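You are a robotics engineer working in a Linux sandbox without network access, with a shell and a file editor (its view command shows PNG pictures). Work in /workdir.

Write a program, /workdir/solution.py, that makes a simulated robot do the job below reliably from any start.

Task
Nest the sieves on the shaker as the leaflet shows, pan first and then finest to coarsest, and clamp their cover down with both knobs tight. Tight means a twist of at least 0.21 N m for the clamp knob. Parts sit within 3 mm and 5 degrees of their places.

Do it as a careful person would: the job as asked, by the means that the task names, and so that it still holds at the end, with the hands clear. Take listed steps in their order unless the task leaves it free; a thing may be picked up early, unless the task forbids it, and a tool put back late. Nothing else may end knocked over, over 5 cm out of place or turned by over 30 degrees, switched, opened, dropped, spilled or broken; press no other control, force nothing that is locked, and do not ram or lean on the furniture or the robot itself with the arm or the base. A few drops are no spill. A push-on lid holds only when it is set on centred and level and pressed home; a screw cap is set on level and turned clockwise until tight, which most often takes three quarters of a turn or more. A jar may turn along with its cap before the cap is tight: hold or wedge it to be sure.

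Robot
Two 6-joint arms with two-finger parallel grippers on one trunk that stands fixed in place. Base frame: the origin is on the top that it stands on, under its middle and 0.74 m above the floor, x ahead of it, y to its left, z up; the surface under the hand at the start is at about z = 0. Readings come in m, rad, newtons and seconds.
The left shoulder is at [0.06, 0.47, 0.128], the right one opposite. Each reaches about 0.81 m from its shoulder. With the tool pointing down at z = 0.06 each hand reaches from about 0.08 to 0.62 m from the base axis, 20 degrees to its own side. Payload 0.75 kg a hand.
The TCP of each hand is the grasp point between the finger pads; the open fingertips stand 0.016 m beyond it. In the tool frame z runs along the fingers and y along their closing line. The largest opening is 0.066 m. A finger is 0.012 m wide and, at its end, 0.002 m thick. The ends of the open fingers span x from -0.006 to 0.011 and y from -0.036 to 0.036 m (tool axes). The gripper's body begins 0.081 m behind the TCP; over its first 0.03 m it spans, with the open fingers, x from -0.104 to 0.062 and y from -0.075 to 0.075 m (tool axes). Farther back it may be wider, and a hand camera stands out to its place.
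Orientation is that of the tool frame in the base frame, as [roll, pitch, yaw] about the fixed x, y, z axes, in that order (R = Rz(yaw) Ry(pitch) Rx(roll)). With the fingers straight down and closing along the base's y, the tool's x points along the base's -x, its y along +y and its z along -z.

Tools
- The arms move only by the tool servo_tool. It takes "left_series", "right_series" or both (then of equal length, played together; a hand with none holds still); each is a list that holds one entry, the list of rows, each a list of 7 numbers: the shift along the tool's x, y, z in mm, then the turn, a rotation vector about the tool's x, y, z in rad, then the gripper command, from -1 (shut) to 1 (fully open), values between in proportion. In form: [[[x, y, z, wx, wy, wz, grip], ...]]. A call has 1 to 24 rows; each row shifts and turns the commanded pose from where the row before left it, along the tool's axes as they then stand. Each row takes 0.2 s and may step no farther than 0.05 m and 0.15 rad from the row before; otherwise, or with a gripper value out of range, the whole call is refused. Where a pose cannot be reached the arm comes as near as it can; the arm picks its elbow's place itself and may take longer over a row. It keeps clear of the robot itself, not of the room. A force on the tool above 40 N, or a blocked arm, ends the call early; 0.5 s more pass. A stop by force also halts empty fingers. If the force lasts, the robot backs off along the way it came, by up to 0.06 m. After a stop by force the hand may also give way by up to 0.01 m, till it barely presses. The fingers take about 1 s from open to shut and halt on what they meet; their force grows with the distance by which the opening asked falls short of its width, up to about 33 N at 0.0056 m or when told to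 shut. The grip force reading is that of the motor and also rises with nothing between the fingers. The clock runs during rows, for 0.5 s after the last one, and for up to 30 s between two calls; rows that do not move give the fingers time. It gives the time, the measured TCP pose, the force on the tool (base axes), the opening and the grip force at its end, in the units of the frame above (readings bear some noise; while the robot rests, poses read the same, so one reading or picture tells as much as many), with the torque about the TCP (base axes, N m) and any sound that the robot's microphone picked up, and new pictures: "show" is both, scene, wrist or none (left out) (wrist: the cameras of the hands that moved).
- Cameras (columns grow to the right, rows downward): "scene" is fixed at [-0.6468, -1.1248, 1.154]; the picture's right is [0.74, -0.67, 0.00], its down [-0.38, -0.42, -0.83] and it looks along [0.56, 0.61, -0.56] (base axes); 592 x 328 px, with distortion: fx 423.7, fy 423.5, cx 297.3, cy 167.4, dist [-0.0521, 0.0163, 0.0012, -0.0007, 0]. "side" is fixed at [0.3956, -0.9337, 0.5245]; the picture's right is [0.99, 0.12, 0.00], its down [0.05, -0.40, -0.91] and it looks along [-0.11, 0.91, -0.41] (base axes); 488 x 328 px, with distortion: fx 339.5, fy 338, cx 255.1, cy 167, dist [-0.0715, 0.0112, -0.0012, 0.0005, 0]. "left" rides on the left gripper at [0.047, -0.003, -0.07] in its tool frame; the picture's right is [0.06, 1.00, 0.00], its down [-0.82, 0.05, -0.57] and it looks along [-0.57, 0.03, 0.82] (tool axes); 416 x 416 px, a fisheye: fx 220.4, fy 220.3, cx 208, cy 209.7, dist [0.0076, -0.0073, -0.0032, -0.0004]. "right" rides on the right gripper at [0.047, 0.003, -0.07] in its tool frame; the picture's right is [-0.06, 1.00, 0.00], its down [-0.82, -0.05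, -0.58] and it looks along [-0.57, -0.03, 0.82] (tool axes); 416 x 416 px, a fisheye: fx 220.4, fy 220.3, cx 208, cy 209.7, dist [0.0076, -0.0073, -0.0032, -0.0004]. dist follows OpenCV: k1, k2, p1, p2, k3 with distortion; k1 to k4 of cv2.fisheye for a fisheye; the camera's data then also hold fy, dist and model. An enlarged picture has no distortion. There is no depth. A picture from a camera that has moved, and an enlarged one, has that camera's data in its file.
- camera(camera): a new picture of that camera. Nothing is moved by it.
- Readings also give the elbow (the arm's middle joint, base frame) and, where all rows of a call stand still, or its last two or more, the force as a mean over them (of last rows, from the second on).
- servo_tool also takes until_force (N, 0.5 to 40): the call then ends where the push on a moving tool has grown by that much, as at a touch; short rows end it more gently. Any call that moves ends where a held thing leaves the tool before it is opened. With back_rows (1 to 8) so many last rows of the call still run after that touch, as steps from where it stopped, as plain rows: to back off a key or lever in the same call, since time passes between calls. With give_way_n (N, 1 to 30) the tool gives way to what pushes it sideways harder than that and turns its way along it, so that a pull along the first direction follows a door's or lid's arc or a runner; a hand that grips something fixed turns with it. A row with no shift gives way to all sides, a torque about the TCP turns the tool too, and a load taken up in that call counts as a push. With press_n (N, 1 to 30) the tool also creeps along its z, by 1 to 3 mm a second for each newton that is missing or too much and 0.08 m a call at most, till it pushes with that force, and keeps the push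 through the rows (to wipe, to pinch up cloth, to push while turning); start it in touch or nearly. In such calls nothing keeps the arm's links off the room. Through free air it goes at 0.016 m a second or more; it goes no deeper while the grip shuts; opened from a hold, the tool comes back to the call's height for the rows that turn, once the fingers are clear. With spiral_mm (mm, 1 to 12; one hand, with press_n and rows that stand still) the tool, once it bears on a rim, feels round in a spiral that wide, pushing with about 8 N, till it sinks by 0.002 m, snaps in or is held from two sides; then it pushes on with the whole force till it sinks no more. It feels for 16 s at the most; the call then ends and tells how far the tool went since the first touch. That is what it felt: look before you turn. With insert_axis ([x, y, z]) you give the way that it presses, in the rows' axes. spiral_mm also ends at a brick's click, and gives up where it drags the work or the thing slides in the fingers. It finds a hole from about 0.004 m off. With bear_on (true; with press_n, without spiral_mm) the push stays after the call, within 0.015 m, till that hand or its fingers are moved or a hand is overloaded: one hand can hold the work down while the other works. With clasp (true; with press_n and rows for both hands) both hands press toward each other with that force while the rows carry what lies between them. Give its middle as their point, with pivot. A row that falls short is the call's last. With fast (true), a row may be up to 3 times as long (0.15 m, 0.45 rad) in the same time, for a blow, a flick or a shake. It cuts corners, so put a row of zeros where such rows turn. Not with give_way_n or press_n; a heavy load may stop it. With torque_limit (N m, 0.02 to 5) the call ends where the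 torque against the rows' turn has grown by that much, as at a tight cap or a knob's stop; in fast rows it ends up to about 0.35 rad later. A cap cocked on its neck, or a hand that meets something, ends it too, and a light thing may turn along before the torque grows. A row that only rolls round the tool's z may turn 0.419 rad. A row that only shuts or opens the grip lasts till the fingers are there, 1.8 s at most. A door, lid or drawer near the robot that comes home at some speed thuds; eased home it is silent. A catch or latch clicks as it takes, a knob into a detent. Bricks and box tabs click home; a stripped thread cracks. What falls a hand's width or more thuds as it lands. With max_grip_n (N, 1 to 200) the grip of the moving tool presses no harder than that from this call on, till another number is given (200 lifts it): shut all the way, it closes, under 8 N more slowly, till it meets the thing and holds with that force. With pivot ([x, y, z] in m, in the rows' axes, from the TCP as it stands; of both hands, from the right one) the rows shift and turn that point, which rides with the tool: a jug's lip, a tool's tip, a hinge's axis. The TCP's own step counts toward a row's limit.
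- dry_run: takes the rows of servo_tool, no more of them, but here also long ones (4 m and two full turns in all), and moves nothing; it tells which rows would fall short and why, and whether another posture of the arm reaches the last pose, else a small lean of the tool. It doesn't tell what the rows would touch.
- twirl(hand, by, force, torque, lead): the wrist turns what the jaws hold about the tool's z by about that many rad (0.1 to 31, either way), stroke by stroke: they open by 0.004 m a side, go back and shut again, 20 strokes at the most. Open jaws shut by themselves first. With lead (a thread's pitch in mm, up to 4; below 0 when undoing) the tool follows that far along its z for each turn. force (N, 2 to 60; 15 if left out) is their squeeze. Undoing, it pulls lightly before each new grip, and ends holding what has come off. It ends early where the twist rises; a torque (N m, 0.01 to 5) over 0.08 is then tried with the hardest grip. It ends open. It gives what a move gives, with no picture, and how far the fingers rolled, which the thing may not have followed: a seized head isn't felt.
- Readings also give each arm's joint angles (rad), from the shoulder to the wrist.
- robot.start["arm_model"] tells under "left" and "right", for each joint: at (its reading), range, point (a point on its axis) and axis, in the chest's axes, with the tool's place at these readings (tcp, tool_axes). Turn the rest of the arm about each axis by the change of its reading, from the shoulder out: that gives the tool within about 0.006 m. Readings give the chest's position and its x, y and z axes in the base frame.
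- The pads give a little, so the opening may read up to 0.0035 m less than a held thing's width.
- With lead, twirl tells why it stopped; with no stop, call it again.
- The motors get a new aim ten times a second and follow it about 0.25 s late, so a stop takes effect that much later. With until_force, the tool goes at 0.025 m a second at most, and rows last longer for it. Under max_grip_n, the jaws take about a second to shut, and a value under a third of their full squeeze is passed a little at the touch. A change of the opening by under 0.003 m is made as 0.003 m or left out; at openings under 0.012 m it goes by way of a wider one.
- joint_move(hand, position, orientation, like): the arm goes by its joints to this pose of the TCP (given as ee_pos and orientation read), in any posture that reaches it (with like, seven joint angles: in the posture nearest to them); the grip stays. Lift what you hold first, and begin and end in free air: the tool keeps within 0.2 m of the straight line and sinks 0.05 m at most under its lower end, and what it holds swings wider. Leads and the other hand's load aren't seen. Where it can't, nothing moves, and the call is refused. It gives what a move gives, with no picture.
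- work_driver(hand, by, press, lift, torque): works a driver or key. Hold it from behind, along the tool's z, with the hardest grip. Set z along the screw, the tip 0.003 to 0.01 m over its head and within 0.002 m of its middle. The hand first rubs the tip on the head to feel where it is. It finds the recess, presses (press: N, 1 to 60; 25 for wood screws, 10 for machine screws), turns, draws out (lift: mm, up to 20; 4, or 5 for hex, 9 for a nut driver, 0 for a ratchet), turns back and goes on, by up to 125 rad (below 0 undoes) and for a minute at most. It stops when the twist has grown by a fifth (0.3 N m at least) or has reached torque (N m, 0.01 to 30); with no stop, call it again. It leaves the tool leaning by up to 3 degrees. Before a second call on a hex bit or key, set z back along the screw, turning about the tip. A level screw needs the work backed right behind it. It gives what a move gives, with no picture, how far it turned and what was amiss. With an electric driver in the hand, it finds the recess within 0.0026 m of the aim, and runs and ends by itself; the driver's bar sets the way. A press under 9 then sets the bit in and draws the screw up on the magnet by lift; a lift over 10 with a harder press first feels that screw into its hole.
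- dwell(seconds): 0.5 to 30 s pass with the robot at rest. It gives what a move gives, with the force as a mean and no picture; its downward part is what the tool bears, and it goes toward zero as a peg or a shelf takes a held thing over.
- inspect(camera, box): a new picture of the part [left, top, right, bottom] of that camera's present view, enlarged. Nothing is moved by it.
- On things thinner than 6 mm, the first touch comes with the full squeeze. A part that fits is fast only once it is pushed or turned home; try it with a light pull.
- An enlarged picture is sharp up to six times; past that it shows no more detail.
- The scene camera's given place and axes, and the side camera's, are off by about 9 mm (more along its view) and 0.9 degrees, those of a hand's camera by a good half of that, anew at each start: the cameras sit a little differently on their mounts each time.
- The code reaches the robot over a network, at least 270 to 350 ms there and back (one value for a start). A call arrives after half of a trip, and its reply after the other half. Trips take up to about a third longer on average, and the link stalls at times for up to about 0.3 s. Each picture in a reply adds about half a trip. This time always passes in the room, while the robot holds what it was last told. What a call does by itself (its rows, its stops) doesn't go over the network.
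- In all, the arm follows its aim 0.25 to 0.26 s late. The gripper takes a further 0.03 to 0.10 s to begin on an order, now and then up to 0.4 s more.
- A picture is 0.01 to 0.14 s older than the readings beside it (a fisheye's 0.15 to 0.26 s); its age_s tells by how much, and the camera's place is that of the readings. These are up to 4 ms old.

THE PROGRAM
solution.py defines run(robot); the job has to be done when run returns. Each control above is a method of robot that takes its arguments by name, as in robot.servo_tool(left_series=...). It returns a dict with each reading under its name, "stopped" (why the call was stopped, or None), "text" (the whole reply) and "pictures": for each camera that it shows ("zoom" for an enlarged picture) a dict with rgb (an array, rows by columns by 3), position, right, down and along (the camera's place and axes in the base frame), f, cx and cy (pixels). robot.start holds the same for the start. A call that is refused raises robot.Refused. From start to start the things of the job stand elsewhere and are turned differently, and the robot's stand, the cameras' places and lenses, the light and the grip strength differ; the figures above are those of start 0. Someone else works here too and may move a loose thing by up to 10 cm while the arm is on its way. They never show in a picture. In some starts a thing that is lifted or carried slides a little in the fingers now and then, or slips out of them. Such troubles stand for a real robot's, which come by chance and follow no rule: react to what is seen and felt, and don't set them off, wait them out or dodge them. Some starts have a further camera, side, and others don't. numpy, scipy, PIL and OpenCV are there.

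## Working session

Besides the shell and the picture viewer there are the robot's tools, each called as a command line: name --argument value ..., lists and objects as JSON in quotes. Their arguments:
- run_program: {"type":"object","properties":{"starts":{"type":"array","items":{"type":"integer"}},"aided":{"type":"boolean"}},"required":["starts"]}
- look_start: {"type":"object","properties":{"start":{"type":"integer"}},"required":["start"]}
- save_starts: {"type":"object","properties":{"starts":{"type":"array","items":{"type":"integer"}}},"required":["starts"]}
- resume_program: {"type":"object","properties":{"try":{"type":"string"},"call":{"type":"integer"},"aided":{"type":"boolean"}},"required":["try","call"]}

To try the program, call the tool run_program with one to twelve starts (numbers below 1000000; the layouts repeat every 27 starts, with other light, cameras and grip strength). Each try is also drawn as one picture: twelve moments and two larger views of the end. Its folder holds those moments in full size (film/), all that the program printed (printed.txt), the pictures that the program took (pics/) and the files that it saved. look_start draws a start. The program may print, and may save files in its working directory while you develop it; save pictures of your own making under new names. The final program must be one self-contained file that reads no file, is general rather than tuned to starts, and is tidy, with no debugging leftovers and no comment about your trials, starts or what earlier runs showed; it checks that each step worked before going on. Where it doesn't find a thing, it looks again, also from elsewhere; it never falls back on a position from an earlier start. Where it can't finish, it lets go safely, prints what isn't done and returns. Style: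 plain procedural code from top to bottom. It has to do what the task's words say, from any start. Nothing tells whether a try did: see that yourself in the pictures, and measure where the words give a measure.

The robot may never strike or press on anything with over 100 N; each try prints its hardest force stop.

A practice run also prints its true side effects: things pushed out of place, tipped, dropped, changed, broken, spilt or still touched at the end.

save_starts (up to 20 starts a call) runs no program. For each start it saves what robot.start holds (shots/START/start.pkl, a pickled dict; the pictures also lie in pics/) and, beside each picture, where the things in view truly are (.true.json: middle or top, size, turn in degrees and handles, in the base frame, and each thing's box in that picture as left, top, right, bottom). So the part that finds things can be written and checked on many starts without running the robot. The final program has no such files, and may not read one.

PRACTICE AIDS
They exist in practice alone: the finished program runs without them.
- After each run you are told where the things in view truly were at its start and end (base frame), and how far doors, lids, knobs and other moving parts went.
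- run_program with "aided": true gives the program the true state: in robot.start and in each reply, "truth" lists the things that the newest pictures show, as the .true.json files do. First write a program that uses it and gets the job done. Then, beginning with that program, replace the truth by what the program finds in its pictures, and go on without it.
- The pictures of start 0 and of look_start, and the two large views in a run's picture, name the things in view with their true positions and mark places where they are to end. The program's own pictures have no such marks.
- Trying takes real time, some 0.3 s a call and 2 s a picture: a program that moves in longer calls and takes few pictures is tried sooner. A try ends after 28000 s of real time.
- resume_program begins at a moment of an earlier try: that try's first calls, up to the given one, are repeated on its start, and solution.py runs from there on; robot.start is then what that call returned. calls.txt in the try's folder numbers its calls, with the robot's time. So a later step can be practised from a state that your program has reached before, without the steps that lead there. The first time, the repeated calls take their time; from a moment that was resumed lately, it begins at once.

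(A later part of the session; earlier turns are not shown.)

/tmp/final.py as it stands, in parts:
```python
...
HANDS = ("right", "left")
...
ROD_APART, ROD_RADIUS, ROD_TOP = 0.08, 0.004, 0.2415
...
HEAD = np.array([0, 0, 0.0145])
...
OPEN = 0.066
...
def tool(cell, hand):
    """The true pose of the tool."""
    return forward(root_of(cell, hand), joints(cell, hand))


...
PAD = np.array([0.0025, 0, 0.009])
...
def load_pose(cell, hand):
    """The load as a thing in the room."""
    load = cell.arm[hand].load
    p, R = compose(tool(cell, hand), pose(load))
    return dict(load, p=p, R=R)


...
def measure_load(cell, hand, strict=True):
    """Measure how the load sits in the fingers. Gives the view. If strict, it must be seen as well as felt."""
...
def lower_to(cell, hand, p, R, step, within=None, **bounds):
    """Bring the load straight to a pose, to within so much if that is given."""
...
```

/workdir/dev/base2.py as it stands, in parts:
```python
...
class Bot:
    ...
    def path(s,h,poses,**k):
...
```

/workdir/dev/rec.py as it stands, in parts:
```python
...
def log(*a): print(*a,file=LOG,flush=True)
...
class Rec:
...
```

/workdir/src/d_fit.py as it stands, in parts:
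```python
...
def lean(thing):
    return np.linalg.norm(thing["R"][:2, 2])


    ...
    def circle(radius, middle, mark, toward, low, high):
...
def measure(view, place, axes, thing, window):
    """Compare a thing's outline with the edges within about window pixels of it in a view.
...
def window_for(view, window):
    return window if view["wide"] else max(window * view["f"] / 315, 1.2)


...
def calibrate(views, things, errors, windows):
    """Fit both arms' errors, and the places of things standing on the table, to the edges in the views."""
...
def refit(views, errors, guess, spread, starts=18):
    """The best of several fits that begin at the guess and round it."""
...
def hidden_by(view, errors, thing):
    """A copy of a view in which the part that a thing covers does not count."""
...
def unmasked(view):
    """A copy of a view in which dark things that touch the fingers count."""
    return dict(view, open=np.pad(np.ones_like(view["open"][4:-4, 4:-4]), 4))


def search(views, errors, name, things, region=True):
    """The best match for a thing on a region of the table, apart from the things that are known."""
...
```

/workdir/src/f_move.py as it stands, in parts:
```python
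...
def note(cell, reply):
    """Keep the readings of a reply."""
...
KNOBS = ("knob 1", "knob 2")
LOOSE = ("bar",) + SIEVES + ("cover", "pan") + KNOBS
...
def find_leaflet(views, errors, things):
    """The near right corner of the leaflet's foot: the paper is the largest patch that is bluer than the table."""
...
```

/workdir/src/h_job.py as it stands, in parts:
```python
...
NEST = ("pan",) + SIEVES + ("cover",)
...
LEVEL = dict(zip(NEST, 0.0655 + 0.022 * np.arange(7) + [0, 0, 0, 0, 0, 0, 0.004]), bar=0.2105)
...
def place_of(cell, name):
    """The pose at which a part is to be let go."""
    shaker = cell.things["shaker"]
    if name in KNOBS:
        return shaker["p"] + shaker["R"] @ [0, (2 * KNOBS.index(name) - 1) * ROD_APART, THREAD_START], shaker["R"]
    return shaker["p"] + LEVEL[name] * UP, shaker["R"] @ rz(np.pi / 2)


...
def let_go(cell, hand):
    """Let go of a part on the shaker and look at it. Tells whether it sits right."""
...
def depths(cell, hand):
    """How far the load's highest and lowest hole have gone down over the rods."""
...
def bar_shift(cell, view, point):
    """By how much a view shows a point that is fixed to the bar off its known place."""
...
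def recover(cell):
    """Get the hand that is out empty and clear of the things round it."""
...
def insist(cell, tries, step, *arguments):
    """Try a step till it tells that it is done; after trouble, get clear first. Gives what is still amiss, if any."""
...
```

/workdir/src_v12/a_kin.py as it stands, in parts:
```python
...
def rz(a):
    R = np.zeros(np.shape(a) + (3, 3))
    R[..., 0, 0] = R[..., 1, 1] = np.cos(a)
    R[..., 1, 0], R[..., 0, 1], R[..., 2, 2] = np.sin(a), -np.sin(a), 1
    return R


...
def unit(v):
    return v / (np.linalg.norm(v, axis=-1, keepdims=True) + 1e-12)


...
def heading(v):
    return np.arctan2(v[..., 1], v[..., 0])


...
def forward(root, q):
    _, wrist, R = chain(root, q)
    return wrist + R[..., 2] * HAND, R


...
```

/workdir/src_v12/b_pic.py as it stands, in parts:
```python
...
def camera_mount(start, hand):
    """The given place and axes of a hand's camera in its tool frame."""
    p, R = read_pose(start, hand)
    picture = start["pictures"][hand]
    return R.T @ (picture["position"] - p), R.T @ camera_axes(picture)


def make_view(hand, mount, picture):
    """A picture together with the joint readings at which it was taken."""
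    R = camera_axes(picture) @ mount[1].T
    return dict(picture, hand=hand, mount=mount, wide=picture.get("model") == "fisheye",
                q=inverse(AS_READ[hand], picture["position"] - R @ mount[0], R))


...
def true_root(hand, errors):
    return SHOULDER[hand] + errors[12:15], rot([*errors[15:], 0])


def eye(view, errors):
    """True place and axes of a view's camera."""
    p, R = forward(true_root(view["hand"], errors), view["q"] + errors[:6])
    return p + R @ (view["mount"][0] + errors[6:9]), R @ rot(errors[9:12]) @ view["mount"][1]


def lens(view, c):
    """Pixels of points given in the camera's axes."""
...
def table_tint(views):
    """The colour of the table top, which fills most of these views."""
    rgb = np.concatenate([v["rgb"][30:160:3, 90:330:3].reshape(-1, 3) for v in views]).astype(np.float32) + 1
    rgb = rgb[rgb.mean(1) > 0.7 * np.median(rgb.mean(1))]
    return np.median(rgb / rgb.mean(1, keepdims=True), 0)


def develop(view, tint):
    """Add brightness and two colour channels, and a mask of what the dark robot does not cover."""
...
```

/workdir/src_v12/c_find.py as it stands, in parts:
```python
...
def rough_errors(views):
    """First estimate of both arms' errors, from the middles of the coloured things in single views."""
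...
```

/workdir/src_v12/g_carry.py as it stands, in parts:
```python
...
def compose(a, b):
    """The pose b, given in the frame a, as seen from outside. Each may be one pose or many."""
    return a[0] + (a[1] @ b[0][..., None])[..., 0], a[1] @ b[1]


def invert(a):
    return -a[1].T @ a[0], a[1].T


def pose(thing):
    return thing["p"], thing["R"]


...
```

```bash
cd /workdir && cat > dev/rp.py <<'EOF'
# offline: recompute a run's calibration from its pictures
import sys, glob, os, json, pickle, cv2, numpy as np
sys.path.insert(0, "/workdir")
import final_v13 as S
from types import SimpleNamespace
def load(p):
    j = json.load(open(p[:-4] + ".json"))
    j = {k: np.array(v) if isinstance(v, list) else v for k, v in j.items()}
    j["rgb"] = cv2.imread(p)[..., ::-1].copy()
    return j
EOF
cat dev/rec.py | head -60; cat dev/full.py; grep -n "log(\|keep(" src/h_job.py src/g_carry.py | head -60; ls runs/055_start91 | head -20; ls shots | head -40
```

```text
# ---- dev only
import pickle, os, sys, time
np.set_printoptions(precision=4, suppress=True, linewidth=200)
LOG=open("log.txt","a") if os.path.exists(".link") else sys.stdout
def log(*a): print(*a,file=LOG,flush=True)
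def _pack(r):
    r=dict(r);r.pop("text",None);r["pictures"]={k:dict(v,rgb=cv2.imencode(".png",v["rgb"])[1]) for k,v in (r.get("pictures") or {}).items()};return r
def _unpack(r):
    r=dict(r);r["pictures"]={k:dict(v,rgb=cv2.imdecode(v["rgb"],1)) for k,v in r["pictures"].items()};return r
class Rec:
    def __init__(s,robot):
        s.robot=robot;s.start=robot.start;s.Refused=robot.Refused;s.f=open("calls.pkl","wb");s.n=0;s.put("start",{},robot.start)
    def put(s,n,k,r): pickle.dump((n,k,r if isinstance(r,str) else _pack(r)),s.f);s.f.flush();s.last=r
    def __getattr__(s,n):
        def call(**k):
            s.n+=1
            try: r=getattr(s.robot,n)(**k)
            except s.Refused as e: s.put(n,k,str(e));log("REFUSED",n,e);raise
            s.put(n,k,r)
            for l in (r.get('text') or '').split('\n'):
                if any(w in l for w in ('sound','thud','crack','click','heard')): log('SOUND call',s.n,l[:200])
            if r.get("stopped"): log("call",s.n,"stopped:",r["stopped"])
            return r
        return call
def calls(d):
    f=open(d+"/calls.pkl","rb");o=[]
    while True:
        try: o.append(pickle.load(f))
        except EOFError: return o
class End(BaseException): pass
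class Replay:
    class Refused(Exception): pass
    def __init__(s,d): s.c=calls(d);s.start=_unpack(s.c[0][2]);s.n=0;s.last=s.start
    def __getattr__(s,n):
        def call(**k):
            s.n+=1
            if s.n>=len(s.c) or s.c[s.n][0]!=n: raise End(s.n,n)
            if isinstance(s.c[s.n][2],str): raise s.Refused(s.c[s.n][2])
            s.last=_unpack(s.c[s.n][2]);return s.last
        return call
def save(cell,tag):
    d=dict(vars(cell));r=d.pop('robot');d['views']=[{k:v for k,v in w.items() if k not in('F','open')} for w in d.get('views',[])]
    pickle.dump(d,open(f'cell_{tag}.pkl','wb'));log('SAVED',tag,'call',r.n+getattr(cell,'n0',0),'clock',r.last.get('clock'))
def restore(path,robot,dev=False):
    cell=SimpleNamespace(**pickle.load(open(path,'rb')));cell.robot=robot
    for a in cell.arm.values(): a.owed=getattr(a,'owed',0)
    cell.caution=getattr(cell,'caution',0.0);cell.errors={h:np.append(e,np.zeros(ERRORS-len(e))) for h,e in cell.errors.items()}
    if dev:
        for v in cell.views: develop(v,cell.tint[v['hand']])
    return cell
def drawn(view,errors,things,k=2,w=1.5):
    im=cv2.resize(view['rgb'],None,fx=k,fy=k,interpolation=cv2.INTER_CUBIC).copy();place,axes=eye(view,errors[view['hand']])
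    for t in things:
        if not shows(view,place,axes,t): continue
        ww=window_for(view,w);P,_,off,clear,ins=measure(view,place,axes,t,ww)
        for u,o,c,i in zip(lens(view,(P-place)@axes),off,clear,ins):
            if i: cv2.circle(im,tuple(np.int32(np.clip(((u+0.5)*k-0.5)*16,-1e6,1e6))),20,(0,255,255) if c>0.3 and abs(o)<ww else (255,0,255),-1,cv2.LINE_AA,4)
    return im
KEPT=[0]
def run(robot):
    work(new_cell(Rec(robot)))
src/h_job.py:41:    log("   placed", name, ((seen["p"] - place_of(cell, name)[0]) * 1e3).round(1), "lean %.1f" % np.degrees(lean(seen)), round(seen["match"], 2), seen["count"])
src/h_job.py:42:    keep(cell, [view], [seen])
src/h_job.py:65:        log("   below", (shift * 1e3).round(1), round(seen["match"], 2), seen["count"], "mouth", ((mouth - middle) * 1e3).round(1), "inward", (inward * 1e3).round(1))
src/h_job.py:67:        log("   above", ((load_pose(cell, hand)["p"] - mouth) * 1e3).round(1))
src/h_job.py:70:        log("   down", ((load_pose(cell, hand)["p"] - mouth) * 1e3).round(1), "lean %.1f" % np.degrees(lean(load_pose(cell, hand))), cell.arm[hand].force)
src/h_job.py:73:        log("   centred", ((load_pose(cell, hand)["p"] - mouth) * 1e3).round(1))
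src/h_job.py:99:    log("   rods: off", ((load["p"] - place_of(cell, load["name"])[0])[:2] * 1e3).round(1), "depth %.1f slant %.1f" % ((ROD_TOP - load["p"][2]) * 1e3, slant * 1e3), truth_of(cell))
src/h_job.py:109:    log("   above", ((load_pose(cell, hand)["p"] - top) * 1e3).round(1))
src/h_job.py:116:            log("   down", ((load_pose(cell, hand)["p"] - aim) * 1e3).round(1))
src/h_job.py:141:    log("   bar", (shift * 1e3).round(1), round(seen["match"], 2), seen["count"])
src/h_job.py:142:    keep(cell, [view], [seen])
src/h_job.py:172:    log("wrench", name, best[:2], np.degrees(best[2:]), "call", cell.robot.n)
src/h_job.py:190:    keep(cell, views[1:], [seen])
src/h_job.py:196:    log("   gap %.2f" % ((seen["p"][2] - knob["misread"] - KNOB_DOWN) * 1e3), ((seen["p"] - cell.things["shaker"]["p"]) * 1e3).round(1), round(seen["match"], 2))
src/h_job.py:238:            log("      stroke", free, "%.2f" % twist(cell, way), arm.width, truth_of(cell))
src/h_job.py:273:                log("   tight", "idle %.2f" % idle, seen, truth_of(cell))
src/h_job.py:280:        log("   loose", "idle %.2f" % idle, seen, truth_of(cell))
src/h_job.py:341:        log("in the way", culprit)
src/h_job.py:392:            log("TROUBLE", trouble, "call", cell.robot.n)
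src/g_carry.py:108:    log(name, HANDS[k], "merit %.4f" % merits.max(), "tilt", np.degrees(np.arcsin(holds(name)[0][1][way][0, 2])).round(), "stop", stop and stop[0], "call", cell.robot.n)
src/g_carry.py:148:    log("   hover", name, ((seen["p"] - thing["p"]) * 1e3).round(1), round(seen["match"], 2), seen["count"])
src/g_carry.py:149:    keep(cell, [view], [seen])
src/g_carry.py:181:    log("   load", ((seen["p"] - guess["p"]) * 1e3).round(1), "turn", np.degrees(rotvec(seen["R"] @ guess["R"].T)).round(1), round(seen["match"], 2), seen["count"], "width", arm.width)
src/g_carry.py:182:    keep(cell, views, [seen])
src/g_carry.py:233:        if not level: log("   not level")
src/g_carry.py:301:    log("stand up", name, hand, "merit %.4f" % merit, "tilt", np.degrees(np.arcsin(hold[1][0, 2])), "call", cell.robot.n)
calls.pkl
calls.txt
cell_0.pkl
cell_1.pkl
cell_10.pkl
cell_11.pkl
cell_12.pkl
cell_13.pkl
cell_14.pkl
cell_15.pkl
cell_2.pkl
cell_3.pkl
cell_4.pkl
cell_5.pkl
cell_6.pkl
cell_7.pkl
cell_8.pkl
cell_9.pkl
film
film.png
0
1
10
11
12
13
14
15
16
17
18
19
2
20
21
22
23
24
25
26
3
4
5
6
7
8
9
```

save_starts --starts '[95]'

```text
shots/95: start.pkl, pics/000_scene.true.json, pics/000_right.true.json, pics/000_left.true.json, pics/000_side.true.json
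```

```bash
cd /workdir && cat >> dev/rp.py <<'EOF'
def rebuild(d, start):
    st = pickle.load(open(f"/workdir/shots/{start}/start.pkl", "rb"))
    mount = {h: S.camera_mount(st, h) for h in S.HANDS}
    pics = [p for p in sorted(glob.glob(d + "/pics/*.png")) if not os.path.basename(p).startswith("000_")]
    V, hand = {}, None
    for p in pics:
        n = os.path.basename(p)[:-4]
        if "zoom" not in n: hand = n.split("_")[1]
        V[int(n[:3])] = S.make_view(hand, mount[hand], load(p))
    keys = sorted(V)
    tint = {"right": S.table_tint([V[k] for k in keys[:8]]), "left": S.table_tint([V[k] for k in keys[8:16]])}
    for v in V.values(): S.develop(v, tint[v["hand"]])
    views = [V[k] for k in keys[:16]]
    errors, things = S.rough_errors(views), {}
    for names, windows in ((S.LOOSE[:6], [4, 3, 2, 1.5]), (("shaker",) + S.LOOSE[6:], [2, 1.5, 1.2, 1])):
        for name in names: things[name] = S.search(views, errors, name, things)
        S.calibrate(views, list(things.values()), errors, windows)
    views += [V[k] for k in keys[16:28]]
    S.calibrate(views, list(things.values()), errors, [2, 1.5, 1.2, 1, 1, 1])
    return SimpleNamespace(V=V, errors=errors, things=things, mount=mount)
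if __name__ == "__main__":
    c = rebuild(sys.argv[1], sys.argv[2]); pickle.dump(c, open(sys.argv[3], "wb"))
    np.set_printoptions(precision=4, suppress=True, linewidth=200)
    print(c.things["shaker"]["p"], S.heading(c.things["shaker"]["R"][:, 0])); print(c.errors)
EOF
time python dev/rp.py runs/058_start95 95 /tmp/c95.pkl
cat > dev/t95.py <<'EOF'
import sys; sys.path.insert(0, "/workdir/dev")
from rp import *
np.set_printoptions(precision=1, suppress=True, linewidth=200)
c = pickle.load(open("/tmp/c95.pkl", "rb")); sh = c.things["shaker"]; e = c.errors["right"]
rod = sh["p"] + sh["R"] @ [0, -0.08, S.ROD_TOP]
bar = dict(name="bar", p=sh["p"] + S.LEVEL["bar"] * S.UP, R=sh["R"] @ S.rz(np.pi / 2))
def draw(view, things, extra=()):
    k = 2; im = cv2.resize(view["rgb"], None, fx=k, fy=k, interpolation=cv2.INTER_CUBIC).copy()
    im = (255 * (im / 255.) ** 0.7).astype(np.uint8)
    place, axes = S.eye(view, e)
    for t in things:
        P, _, off, clear, ins = S.measure(view, place, axes, t, S.window_for(view, 1.7))
        for u in S.lens(view, (P - place) @ axes): cv2.circle(im, tuple(np.int32((u + .5) * k)), 2, (0, 255, 255), -1)
    for P in extra:
        for u in S.lens(view, (P - place) @ axes): cv2.circle(im, tuple(np.int32((u + .5) * k)), 2, (255, 0, 255), -1)
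    return cv2.resize(im, (520, 520), interpolation=cv2.INTER_AREA)
ring = S.rz(np.linspace(0, 6.28, 20))[..., 0] * 0.004
tiles, load = [], None
for k in (397, 403, 409, 413, 417, 421, 426, 431, 435, 439, 443, 447, 459, 463, 467):
    w, z = c.V[k], dict(c.V[k + 1], q=c.V[k]["q"])
    T = S.forward(S.true_root("right", e), w["q"] + e[:6])
    if load is None:
        guess = dict(name="knob 1", p=T[0] + T[1] @ S.PAD - S.HEAD, R=np.eye(3))
    else:
        p, R = S.compose(T, load); guess = dict(name="knob 1", p=p, R=R)
    lever = guess["p"] - T[0] - T[1] @ S.PAD; turns = T[1] * [0.025, 0.06, 0.025]
    spread = np.block([[T[1] * [0.0025, 0.0012, 0.0025], np.cross(turns.T, lever).T], [np.zeros((3, 3)), turns]])
    seen = S.refit([S.unmasked(w), S.unmasked(z)], c.errors, guess, spread)
    load = S.compose(S.invert(T), S.pose(seen))
    b = S.refit([S.hidden_by(w, c.errors, seen)], c.errors, bar, np.diag([0.002, 0.002, 0.002, 0.01, 0.01, 0.005]), 6)
    shift = b["p"] + b["R"] @ bar["R"].T @ (rod - bar["p"]) - rod
    print(k, "knob-rod", (seen["p"] - rod) * 1e3, "lean %.1f" % np.degrees(S.lean(seen)), "m %.2f" % seen["match"], "in hand", load[0] * 1e3, "| bar shift", shift * 1e3, "%.2f" % b["match"], "view dir", S.unit(rod - S.eye(w, e)[0]) * 10)
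    if k in (403, 409, 417, 426, 459, 463):
        tiles.append(draw(z, [seen], [rod + ring, rod + ring - 0.019 * S.UP]))
cv2.imwrite("/workdir/k95b.png", np.vstack([np.hstack(tiles[:3]), np.hstack(tiles[3:])])[..., ::-1])
EOF
python dev/t95.py
```

```text
[0.4351 0.0374 0.    ] -0.004028288855677042
{'right': array([ 0.0062,  0.0015,  0.0053, -0.0367, -0.0016,  0.027 , -0.0015, -0.0004, -0.0086, -0.0047, -0.0066,  0.0009, -0.    ,  0.0015,  0.0004, -0.0027, -0.0004]), 'left': array([-0.0027,  0.0043, -0.0065, -0.0089, -0.0059, -0.0589, -0.0054,  0.0019, -0.0014, -0.0086,  0.0014, -0.0021,  0.    , -0.0015, -0.0006,  0.0013, -0.0014])}
397 knob-rod [-207.4 -119.3 -201.5] lean 0.6 m 0.80 in hand [ 9.5  0.7 20.4] | bar shift [ 0. -0.  0.] 0.00 view dir [6.2 6.5 4.3]
403 knob-rod [2.4 2.9 9.5] lean 3.0 m 0.73 in hand [ 7.6  0.6 22.9] | bar shift [ 1.5 -0.3 -2. ] 0.64 view dir [ 4.6  5.4 -7. ]
409 knob-rod [ 1.3  0.2 -2.5] lean 1.1 m 0.75 in hand [ 7.4  0.5 23.2] | bar shift [ 1.6  0.1 -2.1] 0.68 view dir [ 4.5  6.1 -6.5]
413 knob-rod [ 2.5 -0.4 -2.3] lean 1.1 m 0.75 in hand [ 7.5  0.5 23. ] | bar shift [ 1.5  0.1 -2.1] 0.69 view dir [ 4.4  6.1 -6.6]
417 knob-rod [-2.5 -2.2 -1.3] lean 0.7 m 0.75 in hand [ 7.5  0.6 23. ] | bar shift [ 1.4  0.3 -1.7] 0.68 view dir [ 4.6  6.1 -6.5]
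421 knob-rod [-2.1 -2.1 -1.6] lean 0.8 m 0.75 in hand [ 7.6  0.6 23. ] | bar shift [ 1.3 -0.3 -1.2] 0.69 view dir [ 4.6  6.1 -6.4]
426 knob-rod [-1.5 -1.   7.7] lean 0.4 m 0.74 in hand [ 7.7  0.6 22.8] | bar shift [ 1.6  0.1 -2.4] 0.65 view dir [ 4.2  5.7 -7.1]
431 knob-rod [ 0.4  0.6 -2.4] lean 1.4 m 0.75 in hand [ 7.4  0.6 23.2] | bar shift [ 1.4 -0.1 -1.5] 0.67 view dir [ 4.3  6.3 -6.5]
435 knob-rod [-3.1 -3.  -1.9] lean 0.8 m 0.75 in hand [ 7.4  0.6 23.2] | bar shift [ 1.3 -0.3 -1.6] 0.71 view dir [ 4.4  6.3 -6.4]
439 knob-rod [-0.7 -1.5 -2.2] lean 1.3 m 0.75 in hand [ 7.5  0.5 23. ] | bar shift [ 1.2 -0.3 -0.9] 0.69 view dir [ 4.3  6.3 -6.4]
443 knob-rod [-1.8 -2.7 -1.8] lean 1.1 m 0.75 in hand [ 7.5  0.6 23. ] | bar shift [ 1.5  0.3 -1.7] 0.73 view dir [ 4.3  6.4 -6.4]
447 knob-rod [ 0.  -4.2  7.6] lean 0.8 m 0.74 in hand [ 7.5  0.5 23. ] | bar shift [ 1.6  0.1 -2.1] 0.63 view dir [ 4.   5.9 -7.1]
459 knob-rod [ 0.6 -0.3 -2.4] lean 1.2 m 0.75 in hand [ 7.5  0.6 23.1] | bar shift [ 1.3 -0.3 -1.7] 0.71 view dir [ 4.4  6.2 -6.5]
463 knob-rod [-4.5 -8.6 -5.3] lean 3.4 m 0.77 in hand [ 9.8  0.9 20.1] | bar shift [ 1.1 -0.8 -0.3] 0.77 view dir [ 4.4  6.5 -6.2]
467 knob-rod [-1.6 -6.6 -4.4] lean 0.1 m 0.75 in hand [ 7.5  0.6 23.1] | bar shift [ 1.  -0.1 -1.2] 0.73 view dir [ 4.4  6.5 -6.3]
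real	0m32.307s
user	0m33.505s
sys	0m1.415s
```

View /workdir/k95b.png

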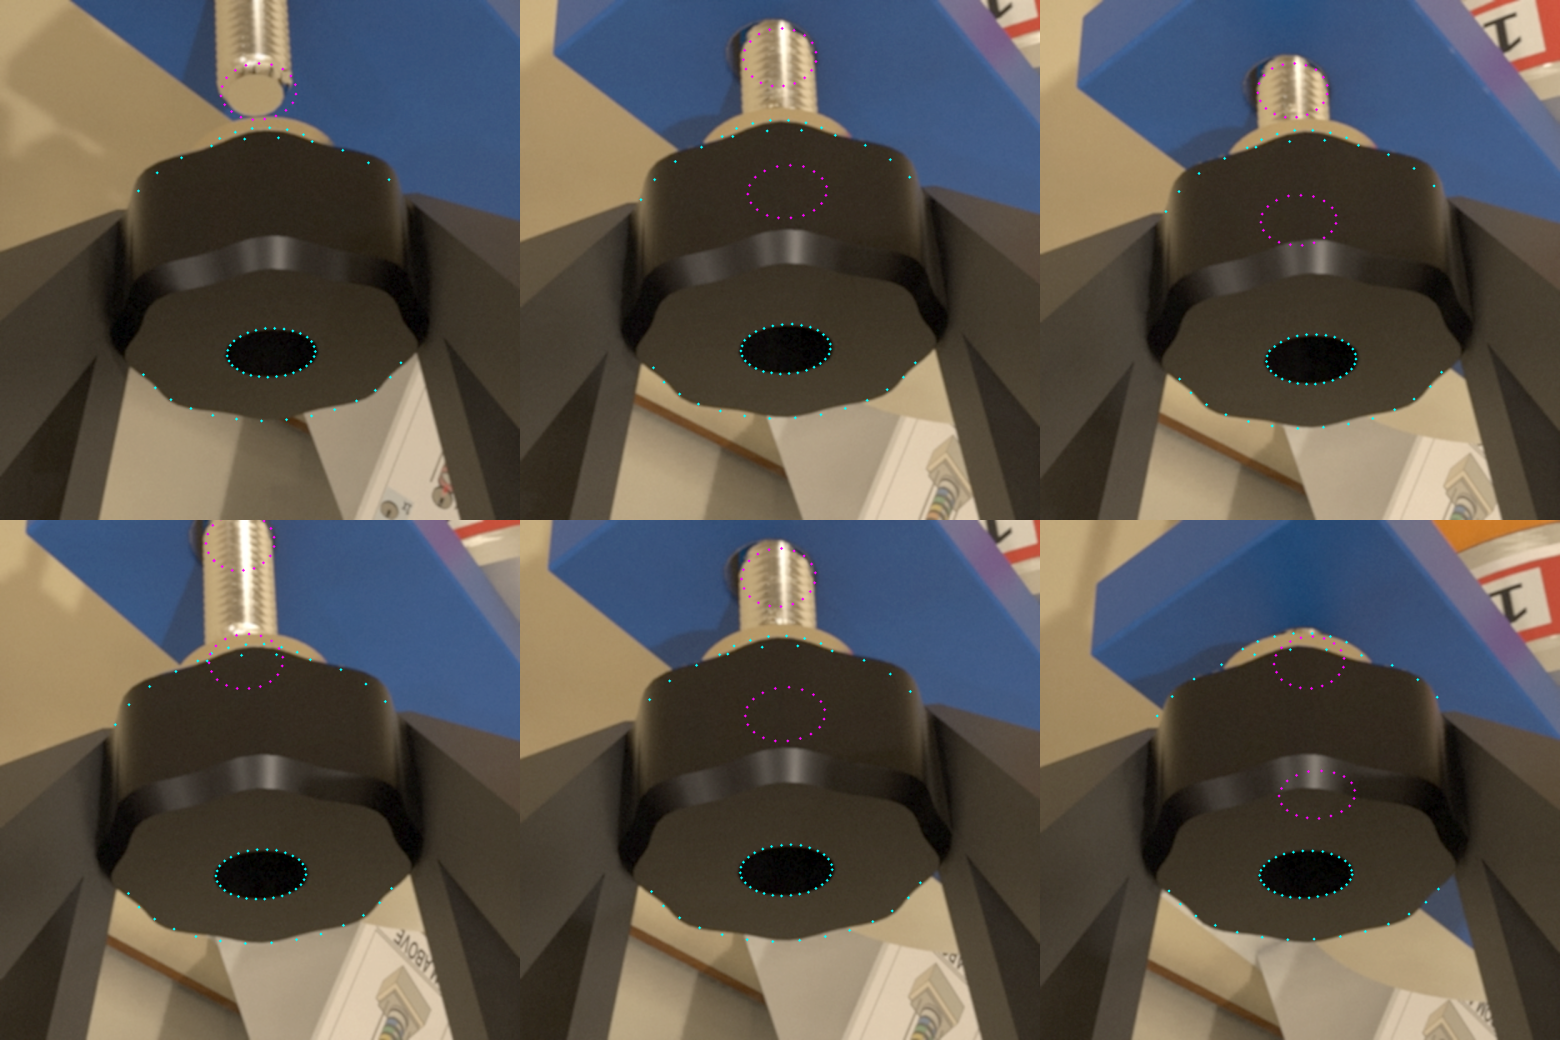

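```bash
cd /workdir && ls runs/055_start91 | tail -8; python - <<'EOF'
import glob, re, os, numpy as np
for d in sorted(glob.glob("runs/05[2-5]_*")):
    f = d + "/log.txt" if os.path.exists(d + "/log.txt") else d + "/printed.txt"
    cur, seq = None, []
    for l in open(f):
        m = re.match(r"(knob \d|bar|pan|cover|blue|green|yellow|orange|red) (right|left) merit", l)
        if m: cur, seq = m.group(1), []
        if not cur or not cur.startswith("knob"): continue
        m = re.match(r"\s+rods: off \[(.*?)\] depth (\S+)", l)
        if m: seq.append("%.1f/%s" % (np.hypot(*map(float, m.group(1).split())), m.group(2)))
        if l.startswith("   above"): seq.append("|")
        m = re.match(r"\s+down \[(.*?)\]", l)
        if m:
            v = list(map(float, m.group(1).split())); seq.append("down %.1f/%.1f" % (np.hypot(*v[:2]), 11.5 - v[2]))
        m = re.match(r"\s+placed knob \d \[(.*?)\] lean (\S+)", l)
        if m:
            print(d[5:], cur, " ".join(seq), " placed", m.group(1).split()[2], "lean", m.group(2)); seq = []
EOF
```

```text
k083.pkl
k083_knob2.jpg
k084.pkl
k084_knob2.jpg
log.txt
pics
printed.txt
solution.py
052_start105 knob 1 | 0.8/12.3 down 1.3/9.1  placed -2.8 lean 6.7
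052_start105 knob 2 | 1.0/0.8 0.1/11.0 down 0.2/11.3  placed -0.6 lean 0.2
052_start55 knob 1 | 1.3/12.5 down 0.2/12.1  placed -3.7 lean 6.4
052_start55 knob 2 | 1.8/11.4 down 1.6/10.6  placed -0.5 lean 0.6
052_start59 knob 1 | 1.1/11.2 down 1.1/11.6  placed 0.7 lean 2.8
052_start59 knob 2 | 1.7/-0.1 2.4/0.0 3.4/0.1 1.2/5.6 down 1.8/11.3  placed 1. lean 1.5
052_start60 knob 1 | 1.6/0.8 2.7/0.9 2.8/0.5 3.9/0.8 | 2.7/3.0 1.3/0.5 6.1/-0.5 2.2/1.9 | 1.2/2.0 0.2/5.4 down 1.2/9.5  placed -1.6 lean 1.7
052_start60 knob 2 | 0.6/1.2 0.3/11.1 down 1.2/10.5  placed -1.1 lean 0.8
052_start61 knob 1 | 0.9/10.4 down 0.7/11.1  placed -1.4 lean 1.7
052_start61 knob 2 | 1.6/8.8 down 1.3/10.7  placed -0.8 lean 5.9
052_start62 knob 1 | 0.4/4.6 down 0.4/10.8  placed -0.4 lean 0.4
052_start62 knob 2 | 0.6/11.1 down 0.6/10.6  placed -1.3 lean 4.0
052_start63 knob 1 | 2.2/1.0 1.4/-0.2 0.8/2.7 0.9/2.3 | 0.8/9.3 down 0.5/12.2  placed -2.7 lean 6.2
052_start63 knob 2 | 1.1/5.5 down 1.7/11.5  placed -2.9 lean 4.9
052_start64 knob 1 | 1.0/9.6 down 0.9/11.9  placed -2.8 lean 5.5
052_start64 knob 2 | 1.0/11.5 down 0.9/11.6  placed -0.5 lean 6.7
052_start65 knob 1 | 1.1/7.2 down 1.0/12.2  placed -1.3 lean 1.5
052_start65 knob 2 | 1.8/6.8 down 1.5/12.3  placed -2. lean 5.3
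052_start70 knob 1 | 0.8/7.9 down 1.2/11.4  placed -0.3 lean 0.3
052_start70 knob 2 | 1.1/0.6 2.3/-0.0 3.8/0.1 4.5/0.1 | 1.9/0.1 0.6/0.2 2.3/1.6 2.5/2.4 | 2.2/8.7 down 1.8/11.6  placed -1.1 lean 3.4
052_start71 knob 1 | 0.7/9.2 down 0.6/11.5  placed -1.4 lean 1.4
052_start71 knob 2 | 1.8/7.1 down 1.8/11.6  placed -2.3 lean 5.6
052_start80 knob 1 | 2.1/2.1 0.2/1.6 1.2/-0.6 0.3/1.4 | 1.5/1.2 2.0/0.8 0.7/7.9 down 0.9/12.2  placed -2.5 lean 6.0
052_start80 knob 2 | 1.0/10.7 down 0.7/11.4  placed -1.6 lean 0.7
054_start72 knob 1 | 0.7/11.4 down 1.1/10.8  placed -1.8 lean 1.9
054_start72 knob 2 | 1.2/7.6 down 1.6/11.0  placed -3.5 lean 5.6
054_start73 knob 1 | 1.2/12.4 down 1.0/11.5  placed -1.6 lean 1.9
054_start73 knob 2 | 1.1/7.9 down 1.0/11.3  placed -2.1 lean 4.0
054_start74 knob 1 | 1.1/12.2 down 0.6/11.2  placed -3. lean 6.4
054_start74 knob 2 | 1.0/3.8 down 1.9/11.0  placed 1.4 lean 2.3
054_start75 knob 1 | 1.0/11.8 down 1.3/11.4  placed 0.1 lean 1.6
054_start75 knob 2 | 2.6/1.9 3.5/0.9 4.4/0.8 2.4/6.5 down 2.1/12.6  placed -2.2 lean 7.0
054_start76 knob 1 | 0.8/12.4 down 0.7/11.6  placed -1.7 lean 0.8
054_start76 knob 2 | 2.5/2.3 1.9/7.2 down 2.1/11.9  placed -1.4 lean 7.2
054_start77 knob 1 | 0.8/2.6 3.7/0.7 1.6/0.8 3.7/0.5 | 1.6/1.2 4.0/0.8 1.6/1.2 0.9/10.0 down 1.3/12.4  placed -1.9 lean 1.4
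054_start77 knob 2 | 1.2/10.9 down 0.7/11.1  placed -1.4 lean 2.5
054_start79 knob 1 | 0.7/11.6 down 0.4/10.8  placed -1.8 lean 4.4
054_start79 knob 2 | 0.2/0.7 2.8/0.1 2.5/0.1 1.6/7.6 down 1.8/11.7  placed -2.3 lean 6.4
054_start81 knob 1 | 0.6/2.9 3.1/1.4 2.4/1.5 3.7/1.3 | 0.4/4.5 down 1.1/12.5  placed -2.1 lean 6.3
054_start81 knob 2 | 1.8/10.8 down 2.1/11.7  placed -2.6 lean 6.2
054_start83 knob 1 | 3.1/1.4 1.1/11.2 down 0.6/9.8  placed -0.4 lean 1.5
054_start83 knob 2 | 1.1/11.2 down 1.0/11.4  placed 0. lean 4.2
054_start84 knob 1 | 1.1/11.0 down 0.2/11.5  placed -2.4 lean 4.5
054_start84 knob 2 | 1.4/10.8 down 1.1/11.0  placed 0.1 lean 1.2
054_start85 knob 1 | 0.8/11.7 down 0.2/11.0  placed -1.4 lean 0.9
054_start85 knob 2 | 0.8/9.6 down 1.6/11.5  placed 0. lean 3.7
054_start93 knob 1 | 2.2/2.6 2.4/6.4 down 1.9/12.3  placed -2.2 lean 5.3
054_start93 knob 2 | 0.7/10.9 down 1.2/11.6  placed -1.5 lean 6.3
055_start72 knob 1 | 0.3/11.4 down 0.6/11.0  placed 0.1 lean 2.5
055_start72 knob 2 | 0.7/0.5 4.5/0.0 4.8/-0.0 5.5/-0.2 | 1.3/1.2 2.6/-0.3 1.9/-0.0 3.1/-0.2 | 1.2/11.1 down 0.1/11.6  placed -2.6 lean 6.4
055_start76 knob 1 | 0.8/12.2 down 0.3/11.7  placed -1.9 lean 0.9
055_start76 knob 2 | 0.7/-0.6 0.4/0.0 4.0/-0.6 3.4/-0.5 | 1.8/10.8 down 1.7/10.9  placed -0.6 lean 4.8
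055_start77 knob 1 | 1.3/2.8 0.4/6.0 down 0.3/11.3  placed -2.2 lean 0.5
055_start77 knob 2 | 0.9/11.0 down 0.8/11.0  placed -0.6 lean 1.8
055_start79 knob 1 | 1.0/12.1 down 0.6/11.3  placed -2.7 lean 5.5
055_start79 knob 2 | 1.8/10.4 down 2.0/11.9  placed -1.6 lean 4.5
055_start82 knob 1 | 1.6/9.9 down 1.2/11.4  placed -3. lean 7.2
055_start82 knob 2 | 1.3/11.2 down 0.3/11.2  placed -2.2 lean 6.7
055_start84 knob 1 | 0.9/6.9 down 0.3/11.2  placed -1.7 lean 4.6
055_start84 knob 2 | 0.6/8.9 down 0.6/11.3  placed -1.9 lean 5.9
055_start86 knob 1 | 1.3/8.0 down 1.3/11.6  placed -2.3 lean 7.5
055_start86 knob 2 | 1.5/10.1 down 0.9/11.0  placed 1.3 lean 2.4
055_start87 knob 1 | 1.3/10.0 down 1.4/11.8  placed -2.9 lean 6.7
055_start87 knob 2 | 0.9/11.3 down 1.3/10.9  placed -0.2 lean 2.0
055_start88 knob 1 | 1.4/12.3 down 0.9/11.3  placed -2.8 lean 6.3
055_start88 knob 2 | 1.5/10.3 down 1.5/11.2  placed -2.1 lean 2.0
055_start89 knob 1 | 0.4/11.9 down 0.3/11.0  placed -1.1 lean 0.8
055_start89 knob 2 | 1.2/11.2 down 1.1/11.0  placed -0.7 lean 1.4
055_start90 knob 1 | 0.5/9.3 down 0.8/11.6  placed -1. lean 1.9
055_start90 knob 2 | 1.4/-0.2 0.6/6.8 down 0.9/11.0  placed -2. lean 5.7
055_start91 knob 1 | 1.1/4.7 down 0.9/11.7  placed -0.5 lean 0.5
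055_start91 knob 2 | 0.5/11.0 down 0.9/10.5  placed -0.2 lean 5.1
```

```bash
cd /workdir && cp -r src src_v13 && sed -n 90,160p src/h_job.py && tail -c 120 src/f_move.py | cat -A | tail -4; head -c 120 src/g_carry.py | cat -A | head -3; sed -n 376,440p src/h_job.py; sed -n 60,90p dev/rec.py
```

```text
    send(cell, hand, [*(arm.aim + changes + leads), arm.aim])


def depths(cell, hand):
    """How far the load's highest and lowest hole have gone down over the rods."""
    load = load_pose(cell, hand)
    if load["name"] in NEST or np.linalg.norm((load["p"] - place_of(cell, load["name"])[0])[:2]) > 0.009:
        return 0, 0
    slant = (load["name"] == "bar") * ROD_APART * abs(load["R"][2, 0])
    log("   rods: off", ((load["p"] - place_of(cell, load["name"])[0])[:2] * 1e3).round(1), "depth %.1f slant %.1f" % ((ROD_TOP - load["p"][2]) * 1e3, slant * 1e3), truth_of(cell))
    return ROD_TOP - load["p"][2] - slant, ROD_TOP - load["p"][2] + slant


def thread_on(cell, hand, aim, R):
    """Thread the load over the rods and down to this point. If no hole finds its rod, lift it again.

    It is not pushed down till all holes are on, since the bar would wedge on one rod alone."""
    top = np.append(aim[:2], ROD_TOP)
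    lower_to(cell, hand, top + 0.003 * UP, R, 0.003, 0.0009, angle=0.018)
    log("   above", ((load_pose(cell, hand)["p"] - top) * 1e3).round(1))
    lower_to(cell, hand, top - 0.0115 * UP, R, 0.003)
    for radius in (0.004, 0.004, 0.005, None):
        measure_load(cell, hand)
        least, most = depths(cell, hand)
        if least > 0.003:
            lower_to(cell, hand, np.append(load_pose(cell, hand)["p"][:2], aim[2] - 0.001), R, 0.003)
            log("   down", ((load_pose(cell, hand)["p"] - aim) * 1e3).round(1))
            return True
        if not radius or most > 0.018:
            break
        rub(cell, hand, radius)
    if most < 0.004:
        lower_to(cell, hand, np.append(load_pose(cell, hand)["p"][:2], ROD_TOP + 0.011), R, 0.003)
    return most >= 0.004


def seat_bar(cell, hand, goal):
    """Thread the bar over both rods and down onto the cover."""
    p, R = carry(cell, hand, goal, hover("bar", goal[0]))
    for _ in range(3):
        measure_load(cell, hand)
        if thread_on(cell, hand, p, R):
            return let_go(cell, hand)
    raise Trouble("the bar does not go over the rods")


def bar_shift(cell, view, point):
    """By how much a view shows a point that is fixed to the bar off its known place."""
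    bar = cell.things["bar"]
    seen = refit([view], cell.errors, bar, np.diag([0.002, 0.002, 0.002, 0.01, 0.01, 0.005]), 6)
    shift = seen["p"] + seen["R"] @ bar["R"].T @ (point - bar["p"]) - point
    log("   bar", (shift * 1e3).round(1), round(seen["match"], 2), seen["count"])
    keep(cell, [view], [seen])
    return shift * (seen["match"] > 0.35)


def seat_knob(cell, hand, goal):
    """Slide a knob over its rod, down to where the thread begins."""
    p, R = carry(cell, hand, goal, hover("knob", goal[0]))
    lower_to(cell, hand, np.append(p[:2], ROD_TOP + 0.012), R, 0.005)
    for trust in (0.5, 0, 1, 0.5):
        view = hidden_by(measure_load(cell, hand), cell.errors, load_pose(cell, hand))
        if thread_on(cell, hand, p + trust * bar_shift(cell, view, p), R):
            return let_go(cell, hand)
    raise Trouble("the knob does not go over its rod")


def wrench(cell, name):
    """How to turn a knob on its rod: the hand, its tilt, and the headings at which a stroke begins and ends."""
    yaws, best = np.radians(np.arange(0, 360, 5)), (0,)
    for hand in HANDS:
e(f"the {name} was not found")$
        cell.things[name] = {**thing, "found anew": True}$
        del cell.missing[name]$
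# ---------------------------------------------------------------- picking and carrying$
$
PAD = np.array([0.0025, 0, 0.00            rise(cell, hand, 0.03)
            unload(cell, hand)
            forget(cell, name)


def insist(cell, tries, step, *arguments):
    """Try a step till it tells that it is done; after trouble, get clear first. Gives what is still amiss, if any."""
    amiss, troubled = "it did not come right", False
    for _ in range(tries):
        try:
            if troubled:
                recover(cell)
                troubled = False
            if step(cell, *arguments):
                return None
        except (Trouble, cell.robot.Refused) as trouble:
            log("TROUBLE", trouble, "call", cell.robot.n)
            amiss, troubled = str(trouble), True
    return amiss


def empty_hands(cell):
    if any(arm.load or arm.opening < OPEN for arm in cell.arm.values()):
        recover(cell)
    return True


def stand_clear(cell):
    for hand in HANDS:
        if cell.arm[hand].load:
            let_down(cell, hand)
        park(cell, hand)
    return True


def new_cell(robot):
    """All that is known about the robot and the things round it."""
    arms = {hand: SimpleNamespace(opening=OPEN, sent=OPEN, owed=0, load=None, lost=True, parked=True) for hand in HANDS}
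    cell = SimpleNamespace(robot=robot, arm=arms, things={}, missing={}, tint={}, random=np.random.default_rng(0),
                           caution=0.0, errors={hand: np.zeros(ERRORS) for hand in HANDS},
                           mount={hand: camera_mount(robot.start, hand) for hand in HANDS})
    note(cell, robot.start)
    return cell


def work(cell, first=0):
    for k, (title, step, arguments) in list(enumerate(STEPS))[first:]:
        amiss = insist(cell, 8, step, *arguments)
        if amiss:
            print(f"Not done: {', '.join(entry[0] for entry in STEPS[k:])} ({amiss}).")
            break
        save(cell, k)
    else:
        print("The nest is clamped and both knobs are tight.")
    insist(cell, 4, empty_hands)
    amiss = insist(cell, 5, stand_clear)
    if amiss:
        print(f"Not done: take the hands clear ({amiss}).")
KEPT=[0]
def keep(cell,views,things):
    for v in views:
        KEPT[0]+=1;cv2.imwrite(f'k{KEPT[0]:03d}_{things[0]["name"].replace(" ","")}.jpg',drawn(v,cell.errors,things)[...,::-1])
        pickle.dump(({k:x for k,x in v.items() if k not in('F','open')},things,dict(cell.errors),cell.tint),open(f'k{KEPT[0]:03d}.pkl','wb'))
    t=[(x['name'][-5:],x['centre'],x.get('tilt')) for x in cell.robot.last.get('truth') or [] if x['centre'][2]>0.02 and 'leaf' not in x['name']]
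    log('      k',KEPT[0],'call',cell.robot.n,t[-1:] if t else '',DEBUG.pop('settle',''))
DEBUG={}
def truth_of(cell):
    return [(x['name'][-4:],round(x['centre'][2]*1e3),x['yaw'],x.get('tilt')) for x in cell.robot.last.get('truth') or [] if ('knob' in x['name'] or 'bar' in x['name']) and x['centre'][2]>0.1]
```

```bash
cd /workdir && python - <<'EOF'
p = "src/h_job.py"; s = open(p).read()
def swap(a, b):
    global s
    assert s.count(a) == 1, a
    s = s.replace(a, b)
swap('''    """How far the load's highest and lowest hole have gone down over the rods."""
    load = load_pose(cell, hand)
    if load["name"] in NEST or np.linalg.norm((load["p"] - place_of(cell, load["name"])[0])[:2]) > 0.009:
        return 0, 0
''', '''    """How far the load's highest and lowest hole have gone down over the rods; zero if it is beside them."""
    load = load_pose(cell, hand)
    aside = np.linalg.norm((load["p"] - place_of(cell, load["name"])[0])[:2])
    log("   aside %.1f depth %.1f" % (aside * 1e3, (ROD_TOP - load["p"][2]) * 1e3))
    if load["name"] in NEST or aside > (0.009 if load["name"] == "bar" else 0.005):
        return 0, 0
''')
swap('''def thread_on(cell, hand, aim, R):
''', '''def lift_off(cell, hand, R):
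    lower_to(cell, hand, np.append(load_pose(cell, hand)["p"][:2], ROD_TOP + 0.011), R, 0.003)


def thread_on(cell, hand, aim, R):
''')
swap('''    if most < 0.004:
        lower_to(cell, hand, np.append(load_pose(cell, hand)["p"][:2], ROD_TOP + 0.011), R, 0.003)
''', '''    if most < 0.004:
        lift_off(cell, hand, R)
''')
swap('''    """Slide a knob over its rod, down to where the thread begins."""
''', '''    """Slide a knob over its rod, and let go only once it is seen well down on it.

    Distances along the view are the least sure, so the last attempts aim farther and nearer."""
''')
swap('''    for trust in (0.5, 0, 1, 0.5):
        view = hidden_by(measure_load(cell, hand), cell.errors, load_pose(cell, hand))
        if thread_on(cell, hand, p + trust * bar_shift(cell, view, p), R):
            return let_go(cell, hand)
''', '''    for trust, farther in ((0.5, 0), (0, 0), (1, 0), (1, 0.002), (0.5, -0.002)):
        view = hidden_by(measure_load(cell, hand), cell.errors, load_pose(cell, hand))
        ahead = unit((p - eye(view, cell.errors[hand])[0]) * [1, 1, 0])
        if thread_on(cell, hand, p + trust * bar_shift(cell, view, p) + farther * ahead, R):
            measure_load(cell, hand)
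            if depths(cell, hand)[0] > 0.0065:
                return let_go(cell, hand)
            lift_off(cell, hand, R)
''')
open(p, "w").write(s)
open("src/f_move.py", "a").write("\n\n")
EOF
python final.py /tmp/cand.py && diff final_v13.py /tmp/cand.py
cat > dev/mk95.py <<'EOF'
import sys; sys.path.insert(0, "/workdir/dev")
from rp import *
c = pickle.load(open("/tmp/c95.pkl", "rb")); keys = sorted(c.V)
tint = {"right": S.table_tint([c.V[k] for k in keys[:8]]), "left": S.table_tint([c.V[k] for k in keys[8:16]])}
leaflet = S.find_leaflet([c.V[k] for k in keys[:16]], c.errors, c.things)
print({k: v["p"].round(3) for k, v in c.things.items()}, leaflet)
pickle.dump(dict(errors=c.errors, things=c.things, mount=c.mount, tint=tint, leaflet=leaflet), open("/workdir/dev/s95.pkl", "wb"))
EOF
python dev/mk95.py
cat > dev/r95.py <<'EOF'
def run(robot):
    d = pickle.load(open("/workdir/dev/s95.pkl", "rb")); robot = Rec(robot)
    arms = {hand: SimpleNamespace(opening=OPEN, sent=OPEN, owed=0, load=None, lost=True, parked=True) for hand in HANDS}
    cell = SimpleNamespace(robot=robot, arm=arms, missing={}, random=np.random.default_rng(0), caution=0.0, **d)
    note(cell, robot.start)
    for name in NEST + ("bar",):
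        cell.things[name].update(zip(("p", "R"), place_of(cell, name)))
    left = min((cell.things.pop(k) for k in KNOBS), key=lambda t: -t["p"][0])
    cell.things["knob 2"] = dict(left, name="knob 2")
    arm = cell.arm["right"]; arm.opening = arm.sent = 0; arm.parked = False
    T = tool(cell, "right")
    p, R = compose(invert(T), (T[0] + T[1] @ PAD - HEAD, np.eye(3)))
    arm.load = dict(name="knob 1", p=p, R=R)
    measure_load(cell, "right")
    print("first", insist(cell, 1, seat_knob, "right", place_of(cell, "knob 1")))
    if arm.load: recover(cell)
    for name in KNOBS: print(name, insist(cell, 8, put, name, seat_knob))
    insist(cell, 4, empty_hands); insist(cell, 5, stand_clear)
EOF
./b.sh r95
```

```text
1880 lines; longest 120
1544c1544
<     """How far the load's highest and lowest hole have gone down over the rods."""
---
>     """How far the load's highest and lowest hole have gone down over the rods; zero if it is beside them."""
1546c1546,1547
<     if load["name"] in NEST or np.linalg.norm((load["p"] - place_of(cell, load["name"])[0])[:2]) > 0.009:
---
>     aside = np.linalg.norm((load["p"] - place_of(cell, load["name"])[0])[:2])
>     if load["name"] in NEST or aside > (0.009 if load["name"] == "bar" else 0.005):
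1551a1553,1556
> def lift_off(cell, hand, R):
>     lower_to(cell, hand, np.append(load_pose(cell, hand)["p"][:2], ROD_TOP + 0.011), R, 0.003)
> 
> 
1569c1574
<         lower_to(cell, hand, np.append(load_pose(cell, hand)["p"][:2], ROD_TOP + 0.011), R, 0.003)
---
>         lift_off(cell, hand, R)
1592c1597,1599
<     """Slide a knob over its rod, down to where the thread begins."""
---
>     """Slide a knob over its rod, and let go only once it is seen well down on it.
> 
>     Distances along the view are the least sure, so the last attempts aim farther and nearer."""
1595c1602
<     for trust in (0.5, 0, 1, 0.5):
---
>     for trust, farther in ((0.5, 0), (0, 0), (1, 0), (1, 0.002), (0.5, -0.002)):
1597,1598c1604,1609
<         if thread_on(cell, hand, p + trust * bar_shift(cell, view, p), R):
<             return let_go(cell, hand)
---
>         ahead = unit((p - eye(view, cell.errors[hand])[0]) * [1, 1, 0])
>         if thread_on(cell, hand, p + trust * bar_shift(cell, view, p) + farther * ahead, R):
>             measure_load(cell, hand)
>             if depths(cell, hand)[0] > 0.0065:
>                 return let_go(cell, hand)
>             lift_off(cell, hand, R)
{'bar': array([ 0.262, -0.011, -0.   ]), 'blue': array([ 0.28 ,  0.469, -0.   ]), 'green': array([ 0.333, -0.192, -0.   ]), 'yellow': array([0.403, 0.254, 0.   ]), 'orange': array([ 0.129, -0.304,  0.   ]), 'red': array([ 0.261,  0.178, -0.   ]), 'shaker': array([0.435, 0.037, 0.   ]), 'cover': array([0.444, 0.437, 0.   ]), 'pan': array([ 0.464, -0.208, -0.   ]), 'knob 1': array([ 0.229, -0.163, -0.   ]), 'knob 2': array([ 0.459, -0.113, -0.   ])} [0.538 0.229]
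```

resume_program --try "058_start95" --call 352

```text
start 95: the program ran to its end; ended at 910 s after 155 calls; force stops 0; side effects: none; picture: runs/060_start95/film.png
truly, at the start (base frame, m): catch pan middle [0.466, -0.206, 0.015], turned -165.0 degrees; nesting sieve middle [0.281, 0.472, 0.015], turned -69.0 degrees; nesting sieve middle [0.334, -0.19, 0.015], turned -92.0 degrees; nesting sieve middle [0.402, 0.257, 0.015], turned -9.0 degrees; nesting sieve middle [0.13, -0.303, 0.015], turned 145.0 degrees; nesting sieve middle [0.26, 0.179, 0.015], turned -19.0 degrees; nest cover middle [0.442, 0.44, 0.015], turned 99.0 degrees; clamp bar middle [0.262, -0.009, 0.006], turned -120.0 degrees; clamp knob middle [0.46, -0.111, 0.011], turned -91.0 degrees; clamp knob middle [0.23, -0.161, 0.011], turned 75.0 degrees; leaflet middle [0.654, 0.446, 0.133], turned -97.0 degrees
truly, at the end (base frame, m): catch pan middle [0.435, 0.04, 0.082], turned 119.0 degrees; nesting sieve middle [0.435, 0.041, 0.104], turned -168.0 degrees; nesting sieve middle [0.434, 0.04, 0.126], turned -149.0 degrees; nesting sieve middle [0.435, 0.039, 0.148], turned 34.0 degrees; nesting sieve middle [0.434, 0.04, 0.17], turned 88.0 degrees; nesting sieve middle [0.434, 0.04, 0.192], turned -3.0 degrees; nest cover middle [0.434, 0.039, 0.217], turned 32.0 degrees; clamp bar middle [0.435, 0.039, 0.217], turned -90.0 degrees; clamp knob middle [0.435, 0.12, 0.241], turned -35.0 degrees; clamp knob middle [0.435, -0.04, 0.241], turned 32.0 degrees; leaflet middle [0.654, 0.446, 0.133], turned -97.0 degrees
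first None
knob 1 None
knob 2 None
```

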